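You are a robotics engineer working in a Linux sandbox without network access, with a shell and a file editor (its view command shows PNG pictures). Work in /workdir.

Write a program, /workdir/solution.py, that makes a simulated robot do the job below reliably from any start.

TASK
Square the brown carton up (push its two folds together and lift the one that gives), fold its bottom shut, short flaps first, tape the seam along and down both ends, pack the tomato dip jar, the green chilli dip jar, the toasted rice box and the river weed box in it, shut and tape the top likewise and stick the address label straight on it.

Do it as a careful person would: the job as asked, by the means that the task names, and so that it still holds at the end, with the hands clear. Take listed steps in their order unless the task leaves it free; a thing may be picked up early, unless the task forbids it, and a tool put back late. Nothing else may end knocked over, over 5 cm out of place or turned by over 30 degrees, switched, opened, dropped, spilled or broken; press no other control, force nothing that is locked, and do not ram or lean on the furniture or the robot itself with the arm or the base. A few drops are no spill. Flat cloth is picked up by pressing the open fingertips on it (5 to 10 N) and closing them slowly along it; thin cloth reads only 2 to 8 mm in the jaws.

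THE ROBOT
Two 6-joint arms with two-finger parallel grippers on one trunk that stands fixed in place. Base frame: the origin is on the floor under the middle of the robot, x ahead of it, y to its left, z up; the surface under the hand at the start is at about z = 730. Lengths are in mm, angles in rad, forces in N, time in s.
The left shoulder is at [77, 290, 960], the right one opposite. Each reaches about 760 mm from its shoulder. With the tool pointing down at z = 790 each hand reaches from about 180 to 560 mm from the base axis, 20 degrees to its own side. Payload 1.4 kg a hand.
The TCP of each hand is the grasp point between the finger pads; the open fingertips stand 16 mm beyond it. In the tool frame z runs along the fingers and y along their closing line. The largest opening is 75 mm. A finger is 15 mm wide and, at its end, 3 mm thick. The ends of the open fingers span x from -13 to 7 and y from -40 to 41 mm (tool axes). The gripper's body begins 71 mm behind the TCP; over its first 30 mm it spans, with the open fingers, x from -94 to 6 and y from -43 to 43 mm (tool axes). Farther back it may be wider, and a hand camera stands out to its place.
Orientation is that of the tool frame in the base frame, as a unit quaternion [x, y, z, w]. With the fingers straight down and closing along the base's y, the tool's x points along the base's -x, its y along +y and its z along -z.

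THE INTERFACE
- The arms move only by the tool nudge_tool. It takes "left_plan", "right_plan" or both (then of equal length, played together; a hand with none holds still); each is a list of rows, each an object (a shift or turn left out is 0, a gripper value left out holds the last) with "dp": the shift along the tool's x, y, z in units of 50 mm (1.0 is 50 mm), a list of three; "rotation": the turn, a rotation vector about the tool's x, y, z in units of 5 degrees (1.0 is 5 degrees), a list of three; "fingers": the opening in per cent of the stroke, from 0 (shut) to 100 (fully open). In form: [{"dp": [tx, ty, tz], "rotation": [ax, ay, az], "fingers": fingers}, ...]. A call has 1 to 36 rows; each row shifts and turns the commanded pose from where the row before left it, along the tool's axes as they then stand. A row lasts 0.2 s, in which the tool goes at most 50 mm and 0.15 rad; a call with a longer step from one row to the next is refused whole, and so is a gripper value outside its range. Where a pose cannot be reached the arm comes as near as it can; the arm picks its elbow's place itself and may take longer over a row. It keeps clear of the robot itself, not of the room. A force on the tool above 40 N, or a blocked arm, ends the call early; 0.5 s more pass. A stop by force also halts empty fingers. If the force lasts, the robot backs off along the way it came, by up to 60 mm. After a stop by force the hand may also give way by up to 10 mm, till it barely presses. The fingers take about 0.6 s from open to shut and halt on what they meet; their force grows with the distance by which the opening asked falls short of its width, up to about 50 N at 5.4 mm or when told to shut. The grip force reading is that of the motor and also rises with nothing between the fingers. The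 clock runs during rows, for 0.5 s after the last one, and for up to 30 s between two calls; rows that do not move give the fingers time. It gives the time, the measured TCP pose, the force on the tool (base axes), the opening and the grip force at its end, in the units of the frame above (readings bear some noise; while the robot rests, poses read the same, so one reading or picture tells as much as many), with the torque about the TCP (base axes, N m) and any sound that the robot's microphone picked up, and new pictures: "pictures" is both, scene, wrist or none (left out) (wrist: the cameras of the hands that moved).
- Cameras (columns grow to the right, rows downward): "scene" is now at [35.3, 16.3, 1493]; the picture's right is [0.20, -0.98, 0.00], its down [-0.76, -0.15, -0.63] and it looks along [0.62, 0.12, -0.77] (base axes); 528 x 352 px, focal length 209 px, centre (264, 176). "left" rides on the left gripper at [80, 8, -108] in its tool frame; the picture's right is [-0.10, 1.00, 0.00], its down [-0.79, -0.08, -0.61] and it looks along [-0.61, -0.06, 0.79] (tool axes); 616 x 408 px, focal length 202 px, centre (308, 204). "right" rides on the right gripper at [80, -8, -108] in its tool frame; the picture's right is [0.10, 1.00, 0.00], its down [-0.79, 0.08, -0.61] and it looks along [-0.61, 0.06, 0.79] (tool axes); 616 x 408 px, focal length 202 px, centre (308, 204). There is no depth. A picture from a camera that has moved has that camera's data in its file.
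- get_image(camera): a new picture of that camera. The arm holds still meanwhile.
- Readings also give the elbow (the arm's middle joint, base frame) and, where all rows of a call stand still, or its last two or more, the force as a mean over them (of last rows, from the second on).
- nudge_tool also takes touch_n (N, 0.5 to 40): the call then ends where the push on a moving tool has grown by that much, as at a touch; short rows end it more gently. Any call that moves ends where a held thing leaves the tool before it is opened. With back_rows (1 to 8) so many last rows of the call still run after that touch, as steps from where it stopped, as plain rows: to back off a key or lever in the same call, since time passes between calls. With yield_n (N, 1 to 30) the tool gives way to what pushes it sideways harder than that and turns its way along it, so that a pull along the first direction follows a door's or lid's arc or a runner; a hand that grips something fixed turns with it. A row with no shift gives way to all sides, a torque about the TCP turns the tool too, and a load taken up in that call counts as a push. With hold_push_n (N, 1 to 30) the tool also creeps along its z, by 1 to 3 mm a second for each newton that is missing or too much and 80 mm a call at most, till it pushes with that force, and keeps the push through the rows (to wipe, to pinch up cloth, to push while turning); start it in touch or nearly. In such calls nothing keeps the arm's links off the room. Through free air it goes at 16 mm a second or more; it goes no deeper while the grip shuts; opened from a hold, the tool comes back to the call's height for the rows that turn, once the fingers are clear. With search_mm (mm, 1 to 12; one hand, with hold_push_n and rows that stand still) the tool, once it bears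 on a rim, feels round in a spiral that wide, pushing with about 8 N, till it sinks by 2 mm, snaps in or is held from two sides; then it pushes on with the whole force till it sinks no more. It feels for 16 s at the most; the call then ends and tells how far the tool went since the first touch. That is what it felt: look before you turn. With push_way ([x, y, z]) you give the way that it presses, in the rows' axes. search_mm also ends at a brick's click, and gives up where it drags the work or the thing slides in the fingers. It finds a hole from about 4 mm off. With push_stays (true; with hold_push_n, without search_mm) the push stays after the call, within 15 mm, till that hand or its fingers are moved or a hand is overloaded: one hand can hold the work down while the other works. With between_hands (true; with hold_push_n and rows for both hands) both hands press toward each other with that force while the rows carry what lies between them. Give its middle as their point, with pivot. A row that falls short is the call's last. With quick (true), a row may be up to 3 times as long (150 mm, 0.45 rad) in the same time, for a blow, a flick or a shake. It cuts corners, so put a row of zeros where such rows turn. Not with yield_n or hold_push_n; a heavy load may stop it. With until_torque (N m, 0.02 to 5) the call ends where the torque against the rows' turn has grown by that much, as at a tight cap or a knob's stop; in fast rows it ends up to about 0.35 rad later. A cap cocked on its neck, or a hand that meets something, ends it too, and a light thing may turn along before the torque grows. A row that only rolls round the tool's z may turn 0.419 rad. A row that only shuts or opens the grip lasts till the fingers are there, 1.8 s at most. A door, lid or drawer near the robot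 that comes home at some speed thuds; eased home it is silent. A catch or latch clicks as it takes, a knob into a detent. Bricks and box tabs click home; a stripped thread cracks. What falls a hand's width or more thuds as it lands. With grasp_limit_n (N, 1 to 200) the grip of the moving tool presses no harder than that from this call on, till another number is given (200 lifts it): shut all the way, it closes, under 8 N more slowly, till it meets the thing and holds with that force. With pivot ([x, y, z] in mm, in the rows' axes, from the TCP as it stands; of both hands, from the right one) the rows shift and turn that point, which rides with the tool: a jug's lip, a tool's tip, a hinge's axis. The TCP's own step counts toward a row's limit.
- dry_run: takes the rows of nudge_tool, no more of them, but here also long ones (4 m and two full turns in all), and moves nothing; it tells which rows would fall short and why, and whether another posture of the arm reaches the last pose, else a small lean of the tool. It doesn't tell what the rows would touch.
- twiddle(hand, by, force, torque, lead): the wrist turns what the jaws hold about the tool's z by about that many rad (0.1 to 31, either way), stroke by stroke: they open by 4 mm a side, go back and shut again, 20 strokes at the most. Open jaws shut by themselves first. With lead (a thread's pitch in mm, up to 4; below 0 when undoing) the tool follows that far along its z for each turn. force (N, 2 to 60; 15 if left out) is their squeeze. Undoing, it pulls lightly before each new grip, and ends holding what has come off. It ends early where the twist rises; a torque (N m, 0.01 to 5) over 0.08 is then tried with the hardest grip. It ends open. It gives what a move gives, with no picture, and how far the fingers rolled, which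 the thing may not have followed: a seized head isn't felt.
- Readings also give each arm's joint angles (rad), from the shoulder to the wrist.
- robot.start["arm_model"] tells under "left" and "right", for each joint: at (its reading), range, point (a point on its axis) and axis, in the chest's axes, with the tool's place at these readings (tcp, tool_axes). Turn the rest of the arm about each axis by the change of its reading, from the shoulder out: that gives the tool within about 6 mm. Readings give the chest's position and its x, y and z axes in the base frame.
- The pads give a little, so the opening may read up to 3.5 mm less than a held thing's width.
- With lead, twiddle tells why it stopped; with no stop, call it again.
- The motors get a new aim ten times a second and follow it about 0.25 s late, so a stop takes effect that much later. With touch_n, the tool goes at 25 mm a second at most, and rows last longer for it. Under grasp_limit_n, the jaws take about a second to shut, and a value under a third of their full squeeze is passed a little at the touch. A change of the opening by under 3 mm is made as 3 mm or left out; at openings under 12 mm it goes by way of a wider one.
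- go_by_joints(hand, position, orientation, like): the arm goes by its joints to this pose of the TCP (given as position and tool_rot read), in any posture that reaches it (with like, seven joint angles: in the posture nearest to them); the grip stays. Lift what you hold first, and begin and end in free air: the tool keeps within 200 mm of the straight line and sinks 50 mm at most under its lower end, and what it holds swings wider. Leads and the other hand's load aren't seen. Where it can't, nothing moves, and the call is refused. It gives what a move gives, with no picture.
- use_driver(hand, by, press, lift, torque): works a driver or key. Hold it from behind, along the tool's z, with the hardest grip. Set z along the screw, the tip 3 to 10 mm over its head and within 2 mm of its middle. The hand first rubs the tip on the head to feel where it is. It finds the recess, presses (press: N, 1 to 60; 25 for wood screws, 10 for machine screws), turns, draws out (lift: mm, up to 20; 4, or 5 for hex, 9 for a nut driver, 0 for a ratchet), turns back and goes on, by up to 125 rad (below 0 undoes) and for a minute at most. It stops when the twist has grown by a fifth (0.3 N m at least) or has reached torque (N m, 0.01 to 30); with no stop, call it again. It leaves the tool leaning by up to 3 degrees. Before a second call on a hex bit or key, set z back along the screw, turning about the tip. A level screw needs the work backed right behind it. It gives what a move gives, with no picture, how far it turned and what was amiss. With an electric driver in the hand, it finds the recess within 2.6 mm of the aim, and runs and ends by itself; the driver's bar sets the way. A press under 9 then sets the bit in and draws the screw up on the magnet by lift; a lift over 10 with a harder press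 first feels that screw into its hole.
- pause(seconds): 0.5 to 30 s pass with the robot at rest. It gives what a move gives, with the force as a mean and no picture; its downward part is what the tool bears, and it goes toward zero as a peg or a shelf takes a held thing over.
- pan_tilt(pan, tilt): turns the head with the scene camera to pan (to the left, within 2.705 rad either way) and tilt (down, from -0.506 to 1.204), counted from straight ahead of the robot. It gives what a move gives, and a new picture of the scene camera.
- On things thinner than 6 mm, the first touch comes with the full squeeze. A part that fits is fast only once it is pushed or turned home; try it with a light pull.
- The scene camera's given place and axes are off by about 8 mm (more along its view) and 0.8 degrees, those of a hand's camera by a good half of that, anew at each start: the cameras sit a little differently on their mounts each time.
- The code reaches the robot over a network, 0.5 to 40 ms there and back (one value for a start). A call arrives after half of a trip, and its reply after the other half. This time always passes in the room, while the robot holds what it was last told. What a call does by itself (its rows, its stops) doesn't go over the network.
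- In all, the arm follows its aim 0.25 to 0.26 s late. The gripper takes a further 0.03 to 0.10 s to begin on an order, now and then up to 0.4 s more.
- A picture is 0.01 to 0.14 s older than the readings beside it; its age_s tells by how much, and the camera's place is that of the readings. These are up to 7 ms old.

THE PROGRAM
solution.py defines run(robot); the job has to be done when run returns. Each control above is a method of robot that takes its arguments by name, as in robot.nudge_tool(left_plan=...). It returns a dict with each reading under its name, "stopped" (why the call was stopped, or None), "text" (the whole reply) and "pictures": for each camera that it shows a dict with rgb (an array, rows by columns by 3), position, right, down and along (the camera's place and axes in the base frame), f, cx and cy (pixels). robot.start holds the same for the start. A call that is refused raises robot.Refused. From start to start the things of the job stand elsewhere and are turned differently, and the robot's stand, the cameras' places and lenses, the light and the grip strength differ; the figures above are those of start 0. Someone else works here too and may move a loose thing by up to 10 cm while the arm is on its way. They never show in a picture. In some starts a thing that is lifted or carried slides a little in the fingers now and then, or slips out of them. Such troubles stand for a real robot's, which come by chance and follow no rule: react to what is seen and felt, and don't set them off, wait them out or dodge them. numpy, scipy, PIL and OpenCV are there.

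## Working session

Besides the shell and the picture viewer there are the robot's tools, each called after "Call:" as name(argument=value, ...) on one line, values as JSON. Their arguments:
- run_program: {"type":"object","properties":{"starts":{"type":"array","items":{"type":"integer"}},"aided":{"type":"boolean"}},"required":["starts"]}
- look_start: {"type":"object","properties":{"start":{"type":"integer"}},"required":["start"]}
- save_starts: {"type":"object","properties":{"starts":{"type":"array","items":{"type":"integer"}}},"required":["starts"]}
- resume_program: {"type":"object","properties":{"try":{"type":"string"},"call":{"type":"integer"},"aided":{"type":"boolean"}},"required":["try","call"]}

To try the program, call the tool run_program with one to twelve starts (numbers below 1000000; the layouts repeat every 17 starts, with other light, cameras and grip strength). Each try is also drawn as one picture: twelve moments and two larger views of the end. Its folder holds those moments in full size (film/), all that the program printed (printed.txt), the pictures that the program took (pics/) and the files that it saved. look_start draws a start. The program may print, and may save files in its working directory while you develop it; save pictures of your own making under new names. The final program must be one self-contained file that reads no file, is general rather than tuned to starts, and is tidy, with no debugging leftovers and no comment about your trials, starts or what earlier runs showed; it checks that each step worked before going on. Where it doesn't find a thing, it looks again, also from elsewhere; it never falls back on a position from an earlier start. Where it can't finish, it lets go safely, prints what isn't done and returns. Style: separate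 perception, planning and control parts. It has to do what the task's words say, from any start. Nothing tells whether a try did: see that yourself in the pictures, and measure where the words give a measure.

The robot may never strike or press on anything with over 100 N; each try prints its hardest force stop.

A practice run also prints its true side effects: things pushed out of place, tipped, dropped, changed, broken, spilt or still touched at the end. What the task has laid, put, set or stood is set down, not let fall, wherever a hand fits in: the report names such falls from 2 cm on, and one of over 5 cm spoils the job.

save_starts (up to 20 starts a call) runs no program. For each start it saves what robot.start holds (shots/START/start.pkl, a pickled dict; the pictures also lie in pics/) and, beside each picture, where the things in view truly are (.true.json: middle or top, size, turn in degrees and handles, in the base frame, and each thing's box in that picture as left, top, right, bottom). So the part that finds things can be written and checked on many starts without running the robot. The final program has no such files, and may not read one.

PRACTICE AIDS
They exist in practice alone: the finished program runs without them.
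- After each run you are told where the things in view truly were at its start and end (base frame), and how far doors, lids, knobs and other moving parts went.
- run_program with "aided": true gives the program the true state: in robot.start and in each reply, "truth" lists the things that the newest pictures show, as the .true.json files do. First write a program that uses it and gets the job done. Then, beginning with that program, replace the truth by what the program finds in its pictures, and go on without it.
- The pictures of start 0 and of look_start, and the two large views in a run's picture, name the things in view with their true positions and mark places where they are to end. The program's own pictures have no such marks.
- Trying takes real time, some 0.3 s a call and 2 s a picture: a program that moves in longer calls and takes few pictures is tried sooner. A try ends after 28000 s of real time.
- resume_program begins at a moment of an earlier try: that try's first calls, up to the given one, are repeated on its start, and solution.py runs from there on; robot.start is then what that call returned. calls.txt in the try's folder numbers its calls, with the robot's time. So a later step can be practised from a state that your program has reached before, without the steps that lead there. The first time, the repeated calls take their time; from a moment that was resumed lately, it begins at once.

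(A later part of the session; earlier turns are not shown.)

```bash
cd /workdir && ls && wc -l src/*.py devh.py xlib.py x.py fake.py lib.py
```

```text
__pycache__
cal1.pkl
cal1.py
cal3.py
calib11.pkl
calib13.pkl
calib5.pkl
crop.py
devh.py
fake.py
forces.py
kin.py
last.sh
lib.py
maps.py
mk.sh
mont.py
old
pics
runs
shots
solution.py
src
start0
summ.py
things.pkl
view.py
x.py
xlib.py
  370 src/10_geometry.py
  261 src/20_perception.py
  169 src/30_planning.py
  212 src/40_control.py
  189 devh.py
  223 xlib.py
   15 x.py
   36 fake.py
   29 lib.py
 1504 total
```

```bash
cd /workdir && cat src/00*.py src/10_geometry.py
```

```text
import cv2
import numpy as np
from scipy.ndimage import map_coordinates
from scipy.spatial.transform import Rotation

# ======================================================================
# Geometry: poses, the arm's kinematics and the shapes of the things
# ======================================================================

TABLE = 730.0
X, Y, Z = np.eye(3)


class Trouble(Exception):
    """A step did not work."""


def vec(*values):
    return np.array(values, float)


def norm(v):
    return np.linalg.norm(v, axis=-1)


def unit(v):
    return np.asarray(v, float) / norm(v)[..., None]


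def cross(a, b):
    return a[..., [1, 2, 0]] * b[..., [2, 0, 1]] - a[..., [2, 0, 1]] * b[..., [1, 2, 0]]


def apply(R, v):
    v = np.asarray(v, float)
    return v @ R.T if R.ndim == 2 else (R @ v[..., None])[..., 0]


def about(axis, radians):
    """Rotations about one of the three coordinate axes."""
    R = np.zeros(np.shape(radians) + (3, 3))
    i, j = (axis + 1) % 3, (axis + 2) % 3
    R[..., axis, axis] = 1
    R[..., i, i] = R[..., j, j] = np.cos(radians)
    R[..., j, i] = np.sin(radians)
    R[..., i, j] = -R[..., j, i]
    return R


def rx(degrees):
    return about(0, np.radians(degrees))


def ry(degrees):
    return about(1, np.radians(degrees))


def rz(degrees):
    return about(2, np.radians(degrees))


def sin(degrees):
    return np.sin(np.radians(degrees))


def cos(degrees):
    return np.cos(np.radians(degrees))


def exp_rot(v):
    return Rotation.from_rotvec(np.reshape(v, (-1, 3))).as_matrix().reshape(np.shape(v) + (3,))


def log_rot(R):
    return Rotation.from_matrix(R).as_rotvec()


def wrap(degrees, period=360):
    return (degrees + period / 2) % period - period / 2


def heading(v):
    return np.degrees(np.arctan2(v[..., 1], v[..., 0]))


def axes(z, x):
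    """The frame whose z is given and whose x is nearest to the given one."""
    z = unit(z)
    x = unit(x - z * (x * z).sum(-1, keepdims=True))
    return np.stack(np.broadcast_arrays(x, cross(z, x), z), -1)


def down(yaw=0, pitch=0, roll=0):
    """Fingers down, pitched forward, headed by yaw and rolled about themselves."""
    return rz(yaw) @ ry(-pitch) @ np.diag([-1.0, 1, -1]) @ rz(roll)


def grid(*ranges):
    """All combinations of the values, as one flat array for each range."""
    return [g.ravel().astype(float) for g in np.meshgrid(*ranges, indexing="ij")]


class Pose:
    """A place and an orientation, or an array of them."""

    def __init__(self, p=(0, 0, 0), R=np.eye(3)):
        p, R = np.asarray(p, float), np.asarray(R, float)
        if p.shape[:-1] != R.shape[:-2]:
            shape = np.broadcast_shapes(p.shape[:-1], R.shape[:-2])
            p, R = np.broadcast_to(p, shape + (3,)), np.broadcast_to(R, shape + (3, 3))
        self.p, self.R = p, R

    @staticmethod
    def stack(poses, axis=0):
        return Pose(np.stack(np.broadcast_arrays(*[pose.p for pose in poses]), axis),
                    np.stack(np.broadcast_arrays(*[pose.R for pose in poses]), axis))

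    def __mul__(self, other):
        return Pose(self(other.p), self.R @ other.R)

    def __call__(self, points):
        return apply(self.R, points) + self.p

    def __getitem__(self, index):
        return Pose(self.p[index], self.R[index])

    def __len__(self):
        return len(self.p)

    def inverse(self):
        R = np.swapaxes(self.R, -1, -2)
        return Pose(-apply(R, self.p), R)

    def local(self, points):
        return apply(np.swapaxes(self.R, -1, -2), points - self.p)

    def moved(self, shift):
        return Pose(self.p + shift, self.R)

    def backed(self, distance):
        """Drawn back along its own z."""
        return self.moved(-distance * self.R[..., 2])

    def turned(self, R, centre):
        return Pose(centre + apply(R, self.p - centre), R @ self.R)

    def towards(self, other, part):
        part = np.asarray(part, float)[..., None]
        return Pose(self.p + (other.p - self.p) * part,
                    self.R @ exp_rot(log_rot(self.R.T @ other.R) * part))

    def gap(self, other):
        """Distance in mm and angle in radians to another pose."""
        cosine = ((self.R * other.R).sum((-1, -2)) - 1) / 2
        return norm(other.p - self.p), np.arccos(np.clip(cosine, -1, 1))


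def on_table(x, y, yaw, height=0.0):
    return Pose(np.stack(np.broadcast_arrays(x, y, TABLE + height), -1), rz(yaw))


FINGERTIP = vec(0, 0, 16)


def tip_pose(point, R, tip=FINGERTIP):
    """The tool pose that puts a point of the tool at a place."""
    return Pose(point - apply(R, tip), R)


class Chain:
    """An arm's kinematics as its motors tell them."""
    JOINTS = [0, 1, 3, 4, 5, 6]
    SHOULDER, UPPER, FORE, WRIST, HAND = 20.0, 264.0, vec(245, 0, 60), 74.0, vec(44, 0, 166.3)
    FOLDED_ELBOW = 2.55
    TOOL = np.array([[0.0, 0, 1], [0, 1, 0], [-1, 0, 0]])

    def __init__(self, name, model):
        self.side = 1 if name == "right" else -1
        self.base = vec(60, -300 * self.side, 960)
        self.low, self.high = np.array(model["range"])[self.JOINTS].T
        self.high[2] = min(self.high[2], self.FOLDED_ELBOW)

    def links(self, q):
        """The tool's pose, and a point and the direction of each joint's axis."""
        q = np.moveaxis(q, -1, 0)
        yaw = about(2, self.side * q[0])
        upper = yaw @ about(1, q[1])
        fore = upper @ about(1, q[2] - np.pi / 2)
        link = fore @ about(1, q[3])
        wrist = link @ about(2, self.side * (np.pi / 2 - q[4]))
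        tool = wrist @ about(0, self.side * q[5]) @ self.TOOL
        points = self.base + np.cumsum(np.stack(
            [0 * yaw[..., 0], self.SHOULDER * yaw[..., 0], self.UPPER * upper[..., 2],
             fore @ self.FORE, self.WRIST * link[..., 0], 0 * yaw[..., 0]], -2), -2)
        directions = np.stack([self.side * yaw[..., 2], yaw[..., 1], yaw[..., 1], yaw[..., 1],
                               -self.side * link[..., 2], self.side * wrist[..., 0]], -2)
        return Pose(points[..., 5, :] + tool @ self.HAND, tool), points, directions

    def forward(self, q):
        return self.links(q)[0]

    def inverse(self, pose):
        """Joint angles for poses, regardless of their ranges, and the reach that is to spare."""
        wrist = pose(-self.HAND) - self.base
        yaw = np.arctan2(wrist[..., 1], wrist[..., 0])
        R = about(2, -yaw) @ pose.R @ self.TOOL.T
        pitch = np.arctan2(-R[..., 2, 0], R[..., 0, 0])
        swing = np.arcsin(np.clip(R[..., 1, 0], -1, 1))
        roll = np.arctan2(-R[..., 1, 2], R[..., 1, 1])
        ahead = norm(wrist[..., :2]) - self.SHOULDER - self.WRIST * np.cos(pitch)
        up = wrist[..., 2] + self.WRIST * np.sin(pitch)
        span, fore = np.hypot(ahead, up), norm(self.FORE)
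        bend = np.arccos(np.clip((span ** 2 - self.UPPER ** 2 - fore ** 2) / (2 * self.UPPER * fore), -1, 1))
        shoulder = np.arctan2(ahead, up) - np.arctan2(fore * np.sin(bend), self.UPPER + fore * np.cos(bend))
        elbow = bend + np.arctan2(self.FORE[2], self.FORE[0])
        q = [self.side * yaw, shoulder, elbow, pitch - shoulder - elbow + np.pi / 2,
             np.pi / 2 - self.side * swing, self.side * roll]
        return np.stack(q, -1), self.UPPER + fore - span


class ArmModel:
    """The true arm: the chain with its calibration, its flex and its camera's mount."""
    STIFFNESS = vec(80, 80, 80, 10.5, 10.5, 10.5)
    FLEX = 0.15 / STIFFNESS
    GIVE = 1 / STIFFNESS + FLEX
    SAG = np.radians([0, 0.3, 0.4, 1.0, 1.0, 0])
    SPREAD = np.concatenate([np.radians([0.6, 0.5, 0.9, 3.5, 2.5, 1.3]), [20] * 3,
                             [4] * 3, np.radians([0.6] * 3)])

    def __init__(self, chain, mount):
        self.chain, self.given_mount = chain, mount
        self.calibration = np.zeros(15)

    def sag(self, q):
        tool, points, directions = self.chain.links(q)
        hand, forearm = tool((-40, 0, -110))[..., None, :], points[..., 2:4, :].mean(-2, keepdims=True)
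        lever = -cross(directions, hand - points)[..., 2]
        lever[..., :3] -= cross(directions, forearm - points)[..., :3, 2]
        return self.SAG * lever / 300

    def true_joints(self, q_read):
        return q_read + self.calibration[:6] + self.sag(q_read)

    def read_joints(self, q):
        return q - self.calibration[:6] - self.sag(q)

    def links(self, q):
        tool, points, directions = self.chain.links(q)
        shift = self.calibration[6:9]
        return tool.moved(shift), points + shift, directions

    def forward(self, q):
        return self.links(q)[0]

    def inverse(self, pose):
        """Joint angles for poses, and how far (rad) they stay within the arm's limits."""
        q, spare = self.chain.inverse(pose.moved(-self.calibration[6:9]))
        return q, np.minimum(self.margin(q), spare / 80)

    def margin(self, q):
        offset = self.calibration[:6]
        return np.minimum(q - self.chain.low - np.maximum(offset, 0),
                          self.chain.high + np.minimum(offset, 0) - q).min(-1)

    def torques(self, q, force, at=(0, 0, 0)):
        """Joint torques with which a point of the tool exerts a force."""
        tool, points, directions = self.links(q)
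        return cross(directions, tool(at)[..., None, :] - points) @ np.asarray(force, float) / 1000

    def stiffness(self, q, at):
        """Force per mm at a point of the tool."""
        levers = self.torques(q, np.eye(3), at)
        return np.linalg.inv(1000 * levers.T @ (levers * self.GIVE[:, None]))

    def mount(self, calibration=None):
        c = self.calibration if calibration is None else calibration
        return self.given_mount * Pose(c[9:12], exp_rot(c[12:15]))

    def camera(self, q_sagged, calibration):
        tool = self.chain.forward(q_sagged + calibration[:6]).moved(calibration[6:9])
        return tool * self.mount(calibration)


class Solid:
    """A box, or an upright cylinder, about the origin of its pose."""

    def __init__(self, pose, size, cylinder=False):
        self.pose, self.half, self.cylinder = pose, vec(*size) / 2, cylinder

    def placed(self, pose):
        return Solid(pose * self.pose, 2 * self.half, self.cylinder)

    def distance(self, points):
        local = np.abs(self.pose.local(points))
        if self.cylinder:
            local[..., 0], local[..., 1] = np.hypot(local[..., 0], local[..., 1]), 0
        beyond = local - self.half
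        return norm(np.maximum(beyond, 0)) + np.minimum(beyond.max(-1), 0)

    def balls(self, spacing=30):
        """Balls (x, y, z, radius) that stand in for the solid while it is carried."""
        radius = min(self.half.min(), spacing / 2)
        points = np.column_stack(grid(*[np.linspace(radius - h, h - radius, 1 + int(np.ceil(
            2 * (h - radius) / spacing))) for h in self.half]))
        if self.cylinder:
            points[:, :2] *= np.minimum(1, (self.half[0] - radius) / (norm(points[:, :2]) + 1e-6))[:, None]
        return np.column_stack([self.pose(points), np.full(len(points), radius)])


class Carton:
    """The carton's shape. Its frame lies in the middle of the squared walls: x runs
    from the left wall to the right, y from the bottom to the top, z from front to back."""
    LENGTH, WIDTH, CARD, FLAP = 210.0, 150.0, 3.5, 75.0
    HINGE = {"front": 48.0, "right": 44.5, "back": 48.0, "left": 44.5}
    ENDS = {"bottom": -1, "top": 1}
    HALF = vec(LENGTH / 2 + CARD, 48 + CARD / 2, WIDTH / 2 + CARD)

    def __init__(self, pose, shear=90.0):
        self.pose, self.shear = pose, shear
        self.flaps = {(wall, end): 0.0 for wall in self.HINGE for end in self.ENDS}

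    def copy(self, pose=None, shear=None):
        other = Carton(self.pose if pose is None else pose, self.shear if shear is None else shear)
        other.flaps = dict(self.flaps)
        return other

    def corners(self):
        """The four upright creases: front left, front right, back right, back left."""
        a, b = vec(-self.LENGTH / 2, 0, -self.WIDTH / 2), vec(self.LENGTH / 2, 0, -self.WIDTH / 2)
        side = self.WIDTH * vec(cos(self.shear), 0, sin(self.shear))
        return [a, b, b + side, a + side]

    def wall(self, name):
        """A wall's frame in the carton's: x along it, y up it, z inward. Also its length."""
        corners, i = self.corners(), list(self.HINGE).index(name)
        a, b = corners[i], corners[(i + 1) % 4]
        R = axes(cross(b - a, Y), b - a)
        return Pose((a + b) / 2 - R[:, 2] * self.CARD / 2, R), norm(b - a)

    def flap(self, name, end, angle=None):
        """A flap's frame in the carton's: at its hinge, y out along it, z to its inner face."""
        angle = self.flaps[name, end] if angle is None else angle
        sign = self.ENDS[end]
        hinge = Pose((0, sign * self.HINGE[name], 0), rz(90 - 90 * sign) @ rx(angle))
        return self.wall(name)[0] * hinge

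    def panels(self):
        """The twelve boards as solids in the carton's frame."""
        panels = {}
        for name, hinge in self.HINGE.items():
            frame, length = self.wall(name)
            panels[name, "wall"] = Solid(frame, (length, 2 * hinge, self.CARD))
            for end in self.ENDS:
                panels[name, end] = Solid(self.flap(name, end) * Pose((0, self.FLAP / 2, 0)),
                                          (length - 2 * self.CARD, self.FLAP, self.CARD))
        return panels

    def solids(self):
        return [panel.placed(self.pose) for panel in self.panels().values()]


class Gun:
    """The tape gun. Its frame is under its middle as it lies, x toward its head."""
    ROLL, ROLL_RADIUS = vec(41, 10, 29), 52.5
    ROLLER, ROLLER_RADIUS = vec(142, -50, 29), 12.0
    HANDLE = vec(-87, -16, 29)
    WEIGHT, BALANCE = 4.3, vec(30, -5, 25)
    SOLIDS = [Solid(Pose(ROLL), (105, 105, 56), True), Solid(Pose(HANDLE), (134, 22, 36)),
              Solid(Pose(ROLLER), (24, 24, 56), True), Solid(Pose((118, -26, 29), rz(-55)), (50, 20, 56)),
              Solid(Pose((0, -3, 3)), (70, 50, 6))]cat: 'src/00*.py': No such file or directory
```

```bash
cd /workdir && cat src/20_perception.py src/30_planning.py
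```

```text
# ======================================================================
# Perception
# ======================================================================

class View:
    """One picture, with the camera's pose (x right, y down, z ahead)."""

    def __init__(self, name, picture):
        self.name, self.rgb = name, np.asarray(picture["rgb"])
        self.f, self.centre = picture["f"], vec(picture["cx"], picture["cy"])
        R = np.array([picture["right"], picture["down"], picture["along"]], float).T
        self.given = Pose(picture["position"], Rotation.from_matrix(R).as_matrix())
        self.pose, self.q, self.tool, self.opening = self.given, None, None, None
        self.cache = {}

    def project(self, points, pose=None):
        local = (pose or self.pose).local(points)
        depth = local[..., 2]
        return local[..., :2] / np.maximum(depth, 1)[..., None] * self.f + self.centre, depth

    def rays(self, pixels):
        flat = (np.asarray(pixels, float) - self.centre) / self.f
        return np.concatenate([flat, np.ones_like(flat[..., :1])], -1) @ self.pose.R.T

    def at_height(self, pixels, z):
        rays = self.rays(pixels)
        return self.pose.p + rays * ((z - self.pose.p[2]) / rays[..., 2:])

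    def sample(self, image, pixels, order=1, outside=np.nan):
        return map_coordinates(image, [pixels[..., 1] - 0.5, pixels[..., 0] - 0.5],
                               order=order, cval=outside)

    def cached(self, key, make):
        if key not in self.cache:
            self.cache[key] = make()
        return self.cache[key]

    def warmth(self):
        """Red over green and blue: high on lit card, low on all around it."""
        return self.cached("warmth", lambda: cv2.GaussianBlur(
            self.rgb.astype(np.float32) @ np.float32([1, -0.5, -0.5]), (0, 0), 0.7))

    def hands(self):
        """Where the dark grey grippers may be in the picture."""
        def make():
            rgb = self.rgb.astype(np.float32)
            dark = (rgb.max(2) < 80) & (rgb.max(2) - rgb.min(2) < 16)
            dark = cv2.morphologyEx(dark.astype(np.uint8), cv2.MORPH_OPEN, np.ones((6, 6)))
            return cv2.dilate(dark, np.ones((9, 9)))
        return self.cached("hands", make)


class Edges:
    """Points on edges, with each edge's direction and the side that is outside."""

    def __init__(self, points, along, outward):
        self.points, self.along, self.outward = points, along, outward

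    @staticmethod
    def of_segments(segments, spacing=4.0):
        rows = []
        for a, b, outward in segments:
            a, b = vec(*a), vec(*b)
            count = max(2, int(np.linalg.norm(b - a) / spacing))
            rows += [(p, unit(b - a), outward) for p in np.linspace(a, b, count)]
        return Edges(*np.array(rows, float).transpose(1, 0, 2))

    def placed(self, pose):
        return Edges(pose(self.points), self.along @ pose.R.T, self.outward @ pose.R.T)

    def subset(self, keep):
        return Edges(self.points[keep], self.along[keep], self.outward[keep])


def edge_normals(view, pose, edges):
    pixels, depth = view.project(edges.points, pose)
    along = view.project(edges.points + edges.along, pose)[0] - pixels
    normals = along[:, ::-1] * (1, -1) / np.maximum(np.linalg.norm(along, axis=1), 1e-6)[:, None]
    outward = view.project(edges.points + edges.outward, pose)[0] - pixels
    normals *= np.where((outward * normals).sum(1) < 0, -1, 1)[:, None]
    return pixels, normals, depth


def strongest_step(steps, offsets):
    """Place and height of each row's peak, between samples."""
    rows = np.arange(len(steps))
    k = np.clip(steps.argmax(1), 1, len(offsets) - 2)
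    a, b, c = steps[rows, k - 1], steps[rows, k], steps[rows, k + 1]
    return offsets[k] + 0.25 * np.clip((a - c) / np.minimum(a - 2 * b + c, -1e-6), -2, 2), b


def find_warm_edges(view, pose, edges, reach):
    """Seek, across each edge, the place where lit card ends."""
    pixels, normals, depth = edge_normals(view, pose, edges)
    offsets = np.arange(-reach - 1, reach + 1.01, 0.5)
    line = pixels[:, None] + offsets[None, :, None] * normals[:, None]
    profile = view.sample(view.warmth(), line)
    steps = np.nan_to_num(profile[:, :-4] - profile[:, 4:])
    steps *= view.sample(view.hands(), line[:, 2:-2], 0, 1) == 0
    shift, height = strongest_step(steps, offsets[2:-2])
    return pixels + shift[:, None] * normals, normals, (height > 14) & (depth > 30)


def pixel_gradients(view, pose, points, normals):
    """How a point's picture moves along its normal as the point moves in the room."""
    local = pose.local(points)
    depth = np.maximum(local[:, 2:], 1)
    along = -(normals * local[:, :2]).sum(1, keepdims=True) / depth
    return np.hstack([normals, along]) * view.f / depth @ pose.R.T


def camera_jacobian(pose, points, gradients):
    """Derivatives by the camera's shift and turn, both in base axes."""
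    return np.hstack([-gradients, -cross(points - pose.p, gradients)])


def twist(before, after):
    return np.concatenate([after.p - before.p, log_rot(after.R @ before.R.T)])


def twisted(pose, change):
    return Pose(pose.p + change[:3], exp_rot(change[3:]) @ pose.R)


def flat_outline():
    """The outline of the flat carton's upper face, in the carton's frame."""
    segments = [((-105, -40, 7), (-105, 40, 7), -X), ((255, -44, 12.4), (255, 44, 12.4), X)]
    for s in (1, -1):
        segments += [((-101.5, s * 52, 7), (-101.5, s * 116, 7), -X),
                     ((251.5, s * 52, 12.4), (251.5, s * 119, 12.4), X),
                     ((52, s * 123.5, 12.4), (247, s * 123.5, 12.4), s * Y),
                     ((-97, s * 120, 7.3), (38, s * 120, 12.2), s * Y)]
    return Edges.of_segments(segments)


def match_outline(view, edges, spread, reaches):
    """Shift and turn one camera till known edges fit its picture.

    Returns the camera's pose and the edge points with where they were found.
    """
    change, prior = np.zeros(6), np.diag(1 / spread ** 2)
    for reach in reaches:
        targets, normals, found = find_warm_edges(view, twisted(view.pose, change), edges, reach)
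        for _ in range(4):
            pose = twisted(view.pose, change)
            errors = ((view.project(edges.points, pose)[0] - targets) * normals).sum(1)
            J = camera_jacobian(pose, edges.points, pixel_gradients(view, pose, edges.points, normals))
            weights = found / (1 + (errors / max(0.5, reach / 5)) ** 2) * (0.03 if reach > 10 else 2)
            change -= np.linalg.solve(J.T @ (J * weights[:, None]) + prior,
                                      J.T @ (weights * errors) + prior @ change)
    return twisted(view.pose, change), targets, normals, found, found & (np.abs(errors) < 1)


def shut_fingertip(view):
    """The pixel of the shut fingers' tip, or None."""
    guess = view.project(view.tool((5, 0, 16)))[0].astype(int)
    left, top = guess - (22, 22)
    patch = view.rgb[top:top + 56, left:left + 45].astype(np.float32).max(2)
    finger = np.percentile(patch[-6:], 15)
    ground = np.median(patch[:12])
    if ground < finger + 50 or np.percentile(patch[:8], 2) < (ground + finger) / 2:
        return None
    cover = np.clip((ground - patch) / (ground - finger), 0, 1)
    count, labels = cv2.connectedComponents((cover > 0.5).astype(np.uint8))
    blob = labels == labels[-1, np.argmax(cv2.blur(cover, (9, 1))[-1])]
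    row = np.argmax(blob.any(1))
    if not 6 < row < 42 or blob[row + 8].sum() > 16:
        return None
    columns = np.nonzero(blob[row + 1:row + 7])[1]
    column = int(round(columns.mean()))
    return vec(left + columns.mean() + 0.5, top + row + 2 - cover[row - 2:row + 2, column].sum())


class Calibration:
    """Fits both arms' errors and all cameras' mounts to views of the flat carton."""
    SCENE_SPREAD = np.concatenate([[6, 6, 14], np.radians([0.8] * 3)])
    VIEW_SPREAD = np.concatenate([[0.7] * 3, np.radians([0.15] * 3)])
    SEEN_TIP = vec(5.0, 0, 16)

    def __init__(self, models):
        self.models, self.scene = models, np.zeros(6)
        self.slices = {"left": slice(0, 15), "right": slice(15, 30), "scene": slice(30, 36)}

    def camera(self, view, values=None):
        if view.name == "scene":
            values = self.scene if values is None else values
            return view.given * Pose(values[:3], exp_rot(values[3:]))
        model = self.models[view.name]
        return model.camera(view.q, model.calibration if values is None else values)

    def fit(self, views, place):
        """Calibrate; place is the carton's (x, y, yaw). Returns it and the usable views' count."""
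        outline = flat_outline()
        tips = {hand: [shut_fingertip(v) for v in views if v.name == hand and v.opening < 1]
                for hand in self.models}
        x = np.concatenate([self.models["left"].calibration, self.models["right"].calibration,
                            self.scene, place])
        for rough in (True, False, False):
            edges, matches = outline.placed(on_table(*x[36:])), []
            for view in views:
                view.pose = self.camera(view)
                if rough:
                    match = match_outline(view, edges, vec(15, 15, 15, 0.06, 0.06, 0.06),
                                          (40, 30, 20, 12, 8, 5, 3, 3))
                else:
                    match = match_outline(view, edges, vec(3, 3, 3, 0.01, 0.01, 0.01), (8, 5, 3, 3))
                _, targets, normals, found, good = match
                if good.sum() > max(50, 0.8 * found.sum()):
                    matches.append((view, outline.points[good], targets[good], normals[good]))
            for _ in range(5):
                x -= self.step(x, matches, tips)
            for hand, model in self.models.items():
                model.calibration = x[self.slices[hand]].copy()
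            self.scene = x[self.slices["scene"]].copy()
        return x[36:], {name: sum(m[0].name == name for m in matches) for name in self.slices}

    def step(self, x, matches, tips):
        spread = np.concatenate([ArmModel.SPREAD, ArmModel.SPREAD, self.SCENE_SPREAD])
        H = np.diag(np.concatenate([1 / spread ** 2, [1e-6] * 3]))
        g = np.concatenate([x[:36] / spread ** 2, np.zeros(3)])
        carton = on_table(*x[36:])
        for view, local, targets, normals in matches:
            part = self.slices[view.name]
            pose, points = self.camera(view, x[part]), carton(local)
            errors = ((view.project(points, pose)[0] - targets) * normals).sum(1)
            gradients = pixel_gradients(view, pose, points, normals)
            by_camera = camera_jacobian(pose, points, gradients)
            J = np.zeros((len(points), len(x)))
            J[:, part] = by_camera @ self.derivative(
                lambda values: twist(pose, self.camera(view, values)), x[part])
            J[:, 36:38] = gradients[:, :2]
            J[:, 38] = np.radians(cross(points - carton.p, gradients)[:, 2])
            noise = by_camera * self.VIEW_SPREAD
            W = np.linalg.inv(noise @ noise.T + 0.6 ** 2 * np.eye(len(points)))
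            W /= 1 + max(0, errors @ W @ errors / len(points) - 0.5)
            H += J.T @ W @ J
            g += J.T @ W @ errors
        for hand, model in self.models.items():
            part = self.slices[hand]
            found = [tip for tip in tips[hand] if tip is not None]
            view = next((m[0] for m in matches if m[0].name == hand), None)

            def extra(values):
                home = vec(0, 0.45, 1.45, 1.25, 1.57, 0)
                shift = model.chain.forward(home + values[:6]).p - model.chain.forward(home).p
                errors = (shift + values[6:9]) / 4
                if view is None or len(found) < 2:
                    return errors
                pixel = view.project(self.SEEN_TIP, model.mount(values))[0]
                return np.concatenate([errors, (pixel - np.median(found, 0)) / 0.7])
            J = self.derivative(extra, x[part])
            H[part, part] += J.T @ J
            g[part] += J.T @ extra(x[part])
        return np.linalg.solve(H, g)

    @staticmethod
    def derivative(function, values, h=1e-4):
        at = function(values)
        return np.array([(function(values + h * e) - at) / h for e in np.eye(len(values))]).T


# ======================================================================
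# Planning
# ======================================================================

def hand_balls(opening):
    """Balls (x, y, z, radius) that fill the gripper, in the tool's frame; fingertips first."""
    balls = []
    for z, xs, out, radius in ((13, (-9, 2), 1.5, 3), (4, (-14, -6, 2), 1.5, 4), (-10, (-25, -12, 0), 2, 6),
                               (-28, (-44, -24, -3), 5, 9), (-55, (-80, -57, -33, -8), 11, 14)):
        balls += [(x, side * (opening / 2 + out), z, radius) for side in (1, -1) for x in xs]
    balls += [(x, y, -84, 16) for x in (-80, -56, -32, -8) for y in (-29, 0, 29)]
    balls += [(-44, 0, z, 31) for z in (-115, -140, -170)]
    balls += [(x, 0, -118, 10) for x in (0, 25, 50)] + [(86, 0, -116, 24)]
    return np.array(balls, float)


TIP_BALLS, FINGER_BALLS = 10, 22
ARM_RADII = vec(34, 44, 36, 36, 38, 40, 58, 42, 42)


def body_balls(model, q, opening, held=None):
    """Centres and radii of the balls that fill an arm and what it holds."""
    tool, points, directions = model.links(q)
    hand = hand_balls(opening)
    hand = hand if held is None else np.vstack([hand, held])
    centres = tool.p[..., None, :] + hand[:, :3] @ np.swapaxes(tool.R, -1, -2)
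    shoulder, elbow, wrist, swivel = np.moveaxis(points[..., 1:5, :], -2, 0)
    arm = [swivel - 68 * model.chain.side * directions[..., 4, :]]
    arm += [wrist + (elbow - wrist) * part for part in (0, 0.2, 0.4, 0.6, 0.8, 1)]
    arm += [elbow + (shoulder - elbow) * part for part in (0.3, 0.6)]
    return np.concatenate([centres, np.stack(arm, -2)], -2), np.concatenate([hand[:, 3], ARM_RADII])


def distance_to(solids, centres, radii):
    """The least distance of each set of balls from some solids."""
    least = np.full(centres.shape[:-2], 200.0)
    low, high = centres.min(tuple(range(centres.ndim - 1))), centres.max(tuple(range(centres.ndim - 1)))
    for solid in solids:
        reach = np.abs(solid.pose.R) @ solid.half + 120
        if (solid.pose.p + reach > low).all() and (solid.pose.p - reach < high).all():
            least = np.minimum(least, (solid.distance(centres) - radii).min(-1))
    return least


def distance_between(first, second):
    """The least distance between two sets of balls."""
    (a, a_radii), (b, b_radii) = first, second
    squares = (a ** 2).sum(-1)[..., None] + (b ** 2).sum(-1)[..., None, :] - 2 * a @ np.swapaxes(b, -1, -2)
    return (np.sqrt(np.maximum(squares, 0)) - a_radii[:, None] - b_radii).min((-1, -2))


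class Space:
    """The room as one arm finds it.

    The whole arm keeps off the solids, and off the balls of the other arm. The first
    few balls of the fingers, and what the hand holds, may touch what is near."""
    FLOOR = Solid(Pose((900, 0, TABLE - 100)), (1400, 2400, 200))
    BODY = [Solid(Pose((-20, 0, 868)), (390, 1000, 56)), Solid(Pose((0, 0, 1200)), (80, 80, 620), True)]

    def __init__(self, model, opening, solids, near=(), other=None, held=None, free_balls=TIP_BALLS):
        self.model, self.opening, self.other, self.held = model, opening, other, held
        self.solids, self.near, self.free_balls = [*self.BODY, *solids], list(near), free_balls

    def balls(self, q):
        return body_balls(self.model, q, self.opening, self.held)

    def clearance(self, q):
        centres, radii = self.balls(q)
        least = distance_to(self.solids, centres, radii)
        if self.near:
            rest = np.r_[self.free_balls:len(hand_balls(0)), -len(ARM_RADII):0]
            least = np.minimum(least, distance_to(self.near, centres[..., rest, :], radii[rest]))
        if self.other is not None:
            least = np.minimum(least, distance_between((centres, radii), self.other) - 10)
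        return least

    def rate(self, paths, enough=15.0, supple=0.25):
        """Merit of each row of tool poses: 1 if roomy, under 0 if it collides or is out of reach."""
        q, margin = self.model.inverse(paths)
        merit = np.minimum(margin.min(1) / supple, 1)
        merit[np.abs(np.diff(q, axis=1)).max((1, 2), initial=0) > 2.0] = -1
        for part in np.array_split(np.nonzero(merit > 0)[0], 1 + (merit > 0).sum() * q.shape[1] // 400):
            if len(part):
                merit[part] = np.minimum(merit[part], self.clearance(q[part]).min(1) / enough)
        return merit

    def best(self, paths, cost=0.0, **options):
        """The index of the best of several paths."""
        merit = self.rate(paths, **options)
        if merit.max() <= 0:
            raise Trouble("no way for the hand was found")
        return int(np.argmax(np.where(merit > 0, merit - cost, -np.inf)))

    def passable(self, a, b, floor):
        count = 2 + int(np.abs((b - a) * vec(500, 500, 400, 260, 200, 110)).sum() / 22)
        q = np.linspace(a, b, count)
        return (self.clearance(q) >= floor(q)).all()

    def route(self, start, goal):
        """Joint waypoints from start to goal through free air, with room to spare if there is any."""
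        try:
            return self.route_with(18.0, start, goal)
        except Trouble:
            return self.route_with(6.0, start, goal)

    def route_with(self, margin, start, goal):
        ends = np.array([start, goal])
        places, slack = self.model.forward(ends), np.minimum(self.clearance(ends), margin) - 1.5

        def floor(q):
            length, angle = places.gap(self.model.forward(q)[:, None])
            return np.minimum(margin, (slack + 0.1 * (length + 100 * angle)).min(1))

        if self.passable(start, goal, floor):
            return [goal]
        outs, ins = self.escapes(start, floor), self.escapes(goal, floor)
        ways = sorted(([start, a, b, goal] for a in outs for b in ins), key=lambda way: norm(np.diff(way, axis=0)).sum())
        for way in ways:
            if self.passable(way[1], way[2], floor):
                return self.shortened(way, floor)
        way = self.grow_trees(*[max(side, key=lambda q: self.clearance(q)) for side in (outs, ins)], floor)
        return self.shortened([start, *way, goal], floor)

    def escapes(self, q, floor):
        """A posture itself, and those that are freely reached from it by backing and rising."""
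        pose = self.model.forward(q)
        back, up = vec((0, 60, 40, 0, 60, 0), (70, 0, 70, 140, 140, 220))
        joints, margin = self.model.inverse(pose.backed(back[:, None]).moved(up[:, None] * Z))
        return [q] + [other for other in joints[margin > 0.03] if self.passable(q, other, floor)]

    def grow_trees(self, start, goal, floor):
        trees, random = [([start], [None]), ([goal], [None])], np.random.default_rng(0)
        low = np.maximum(np.minimum(start, goal) - 0.9, self.model.chain.low + 0.1)
        high = np.minimum(np.maximum(start, goal) + 0.9, self.model.chain.high - 0.1)

        def extend(tree, target, step):
            nodes, parents = tree
            i = int(np.argmin(norm(np.array(nodes) - target)))
            q = nodes[i] + (target - nodes[i]) * min(1, step / (norm(target - nodes[i]) + 1e-9))
            if not self.passable(nodes[i], q, floor):
                return False
            nodes.append(q)
            parents.append(i)
            return True

        def branch(tree):
            i, way = len(tree[0]) - 1, []
            while i is not None:
                way.append(tree[0][i])
                i = tree[1][i]
            return way

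        for n in range(600):
            one, other = trees[n % 2], trees[1 - n % 2]
            target = random.uniform(low, high)
            if n % 4 < 2:
                target = np.clip(random.normal(one[0][random.integers(len(one[0]))], 0.25), low, high)
            if extend(one, target, 0.4) and extend(other, one[0][-1], 9):
                return branch(trees[0])[::-1] + branch(trees[1])[1:]
        raise Trouble("no free way for the arm was found")

    def shortened(self, way, floor):
        short, i = [], 0
        while i < len(way) - 1:
            i = next(j for j in range(len(way) - 1, i, -1) if j == i + 1 or self.passable(way[i], way[j], floor))
            short.append(way[i])
        return short
```

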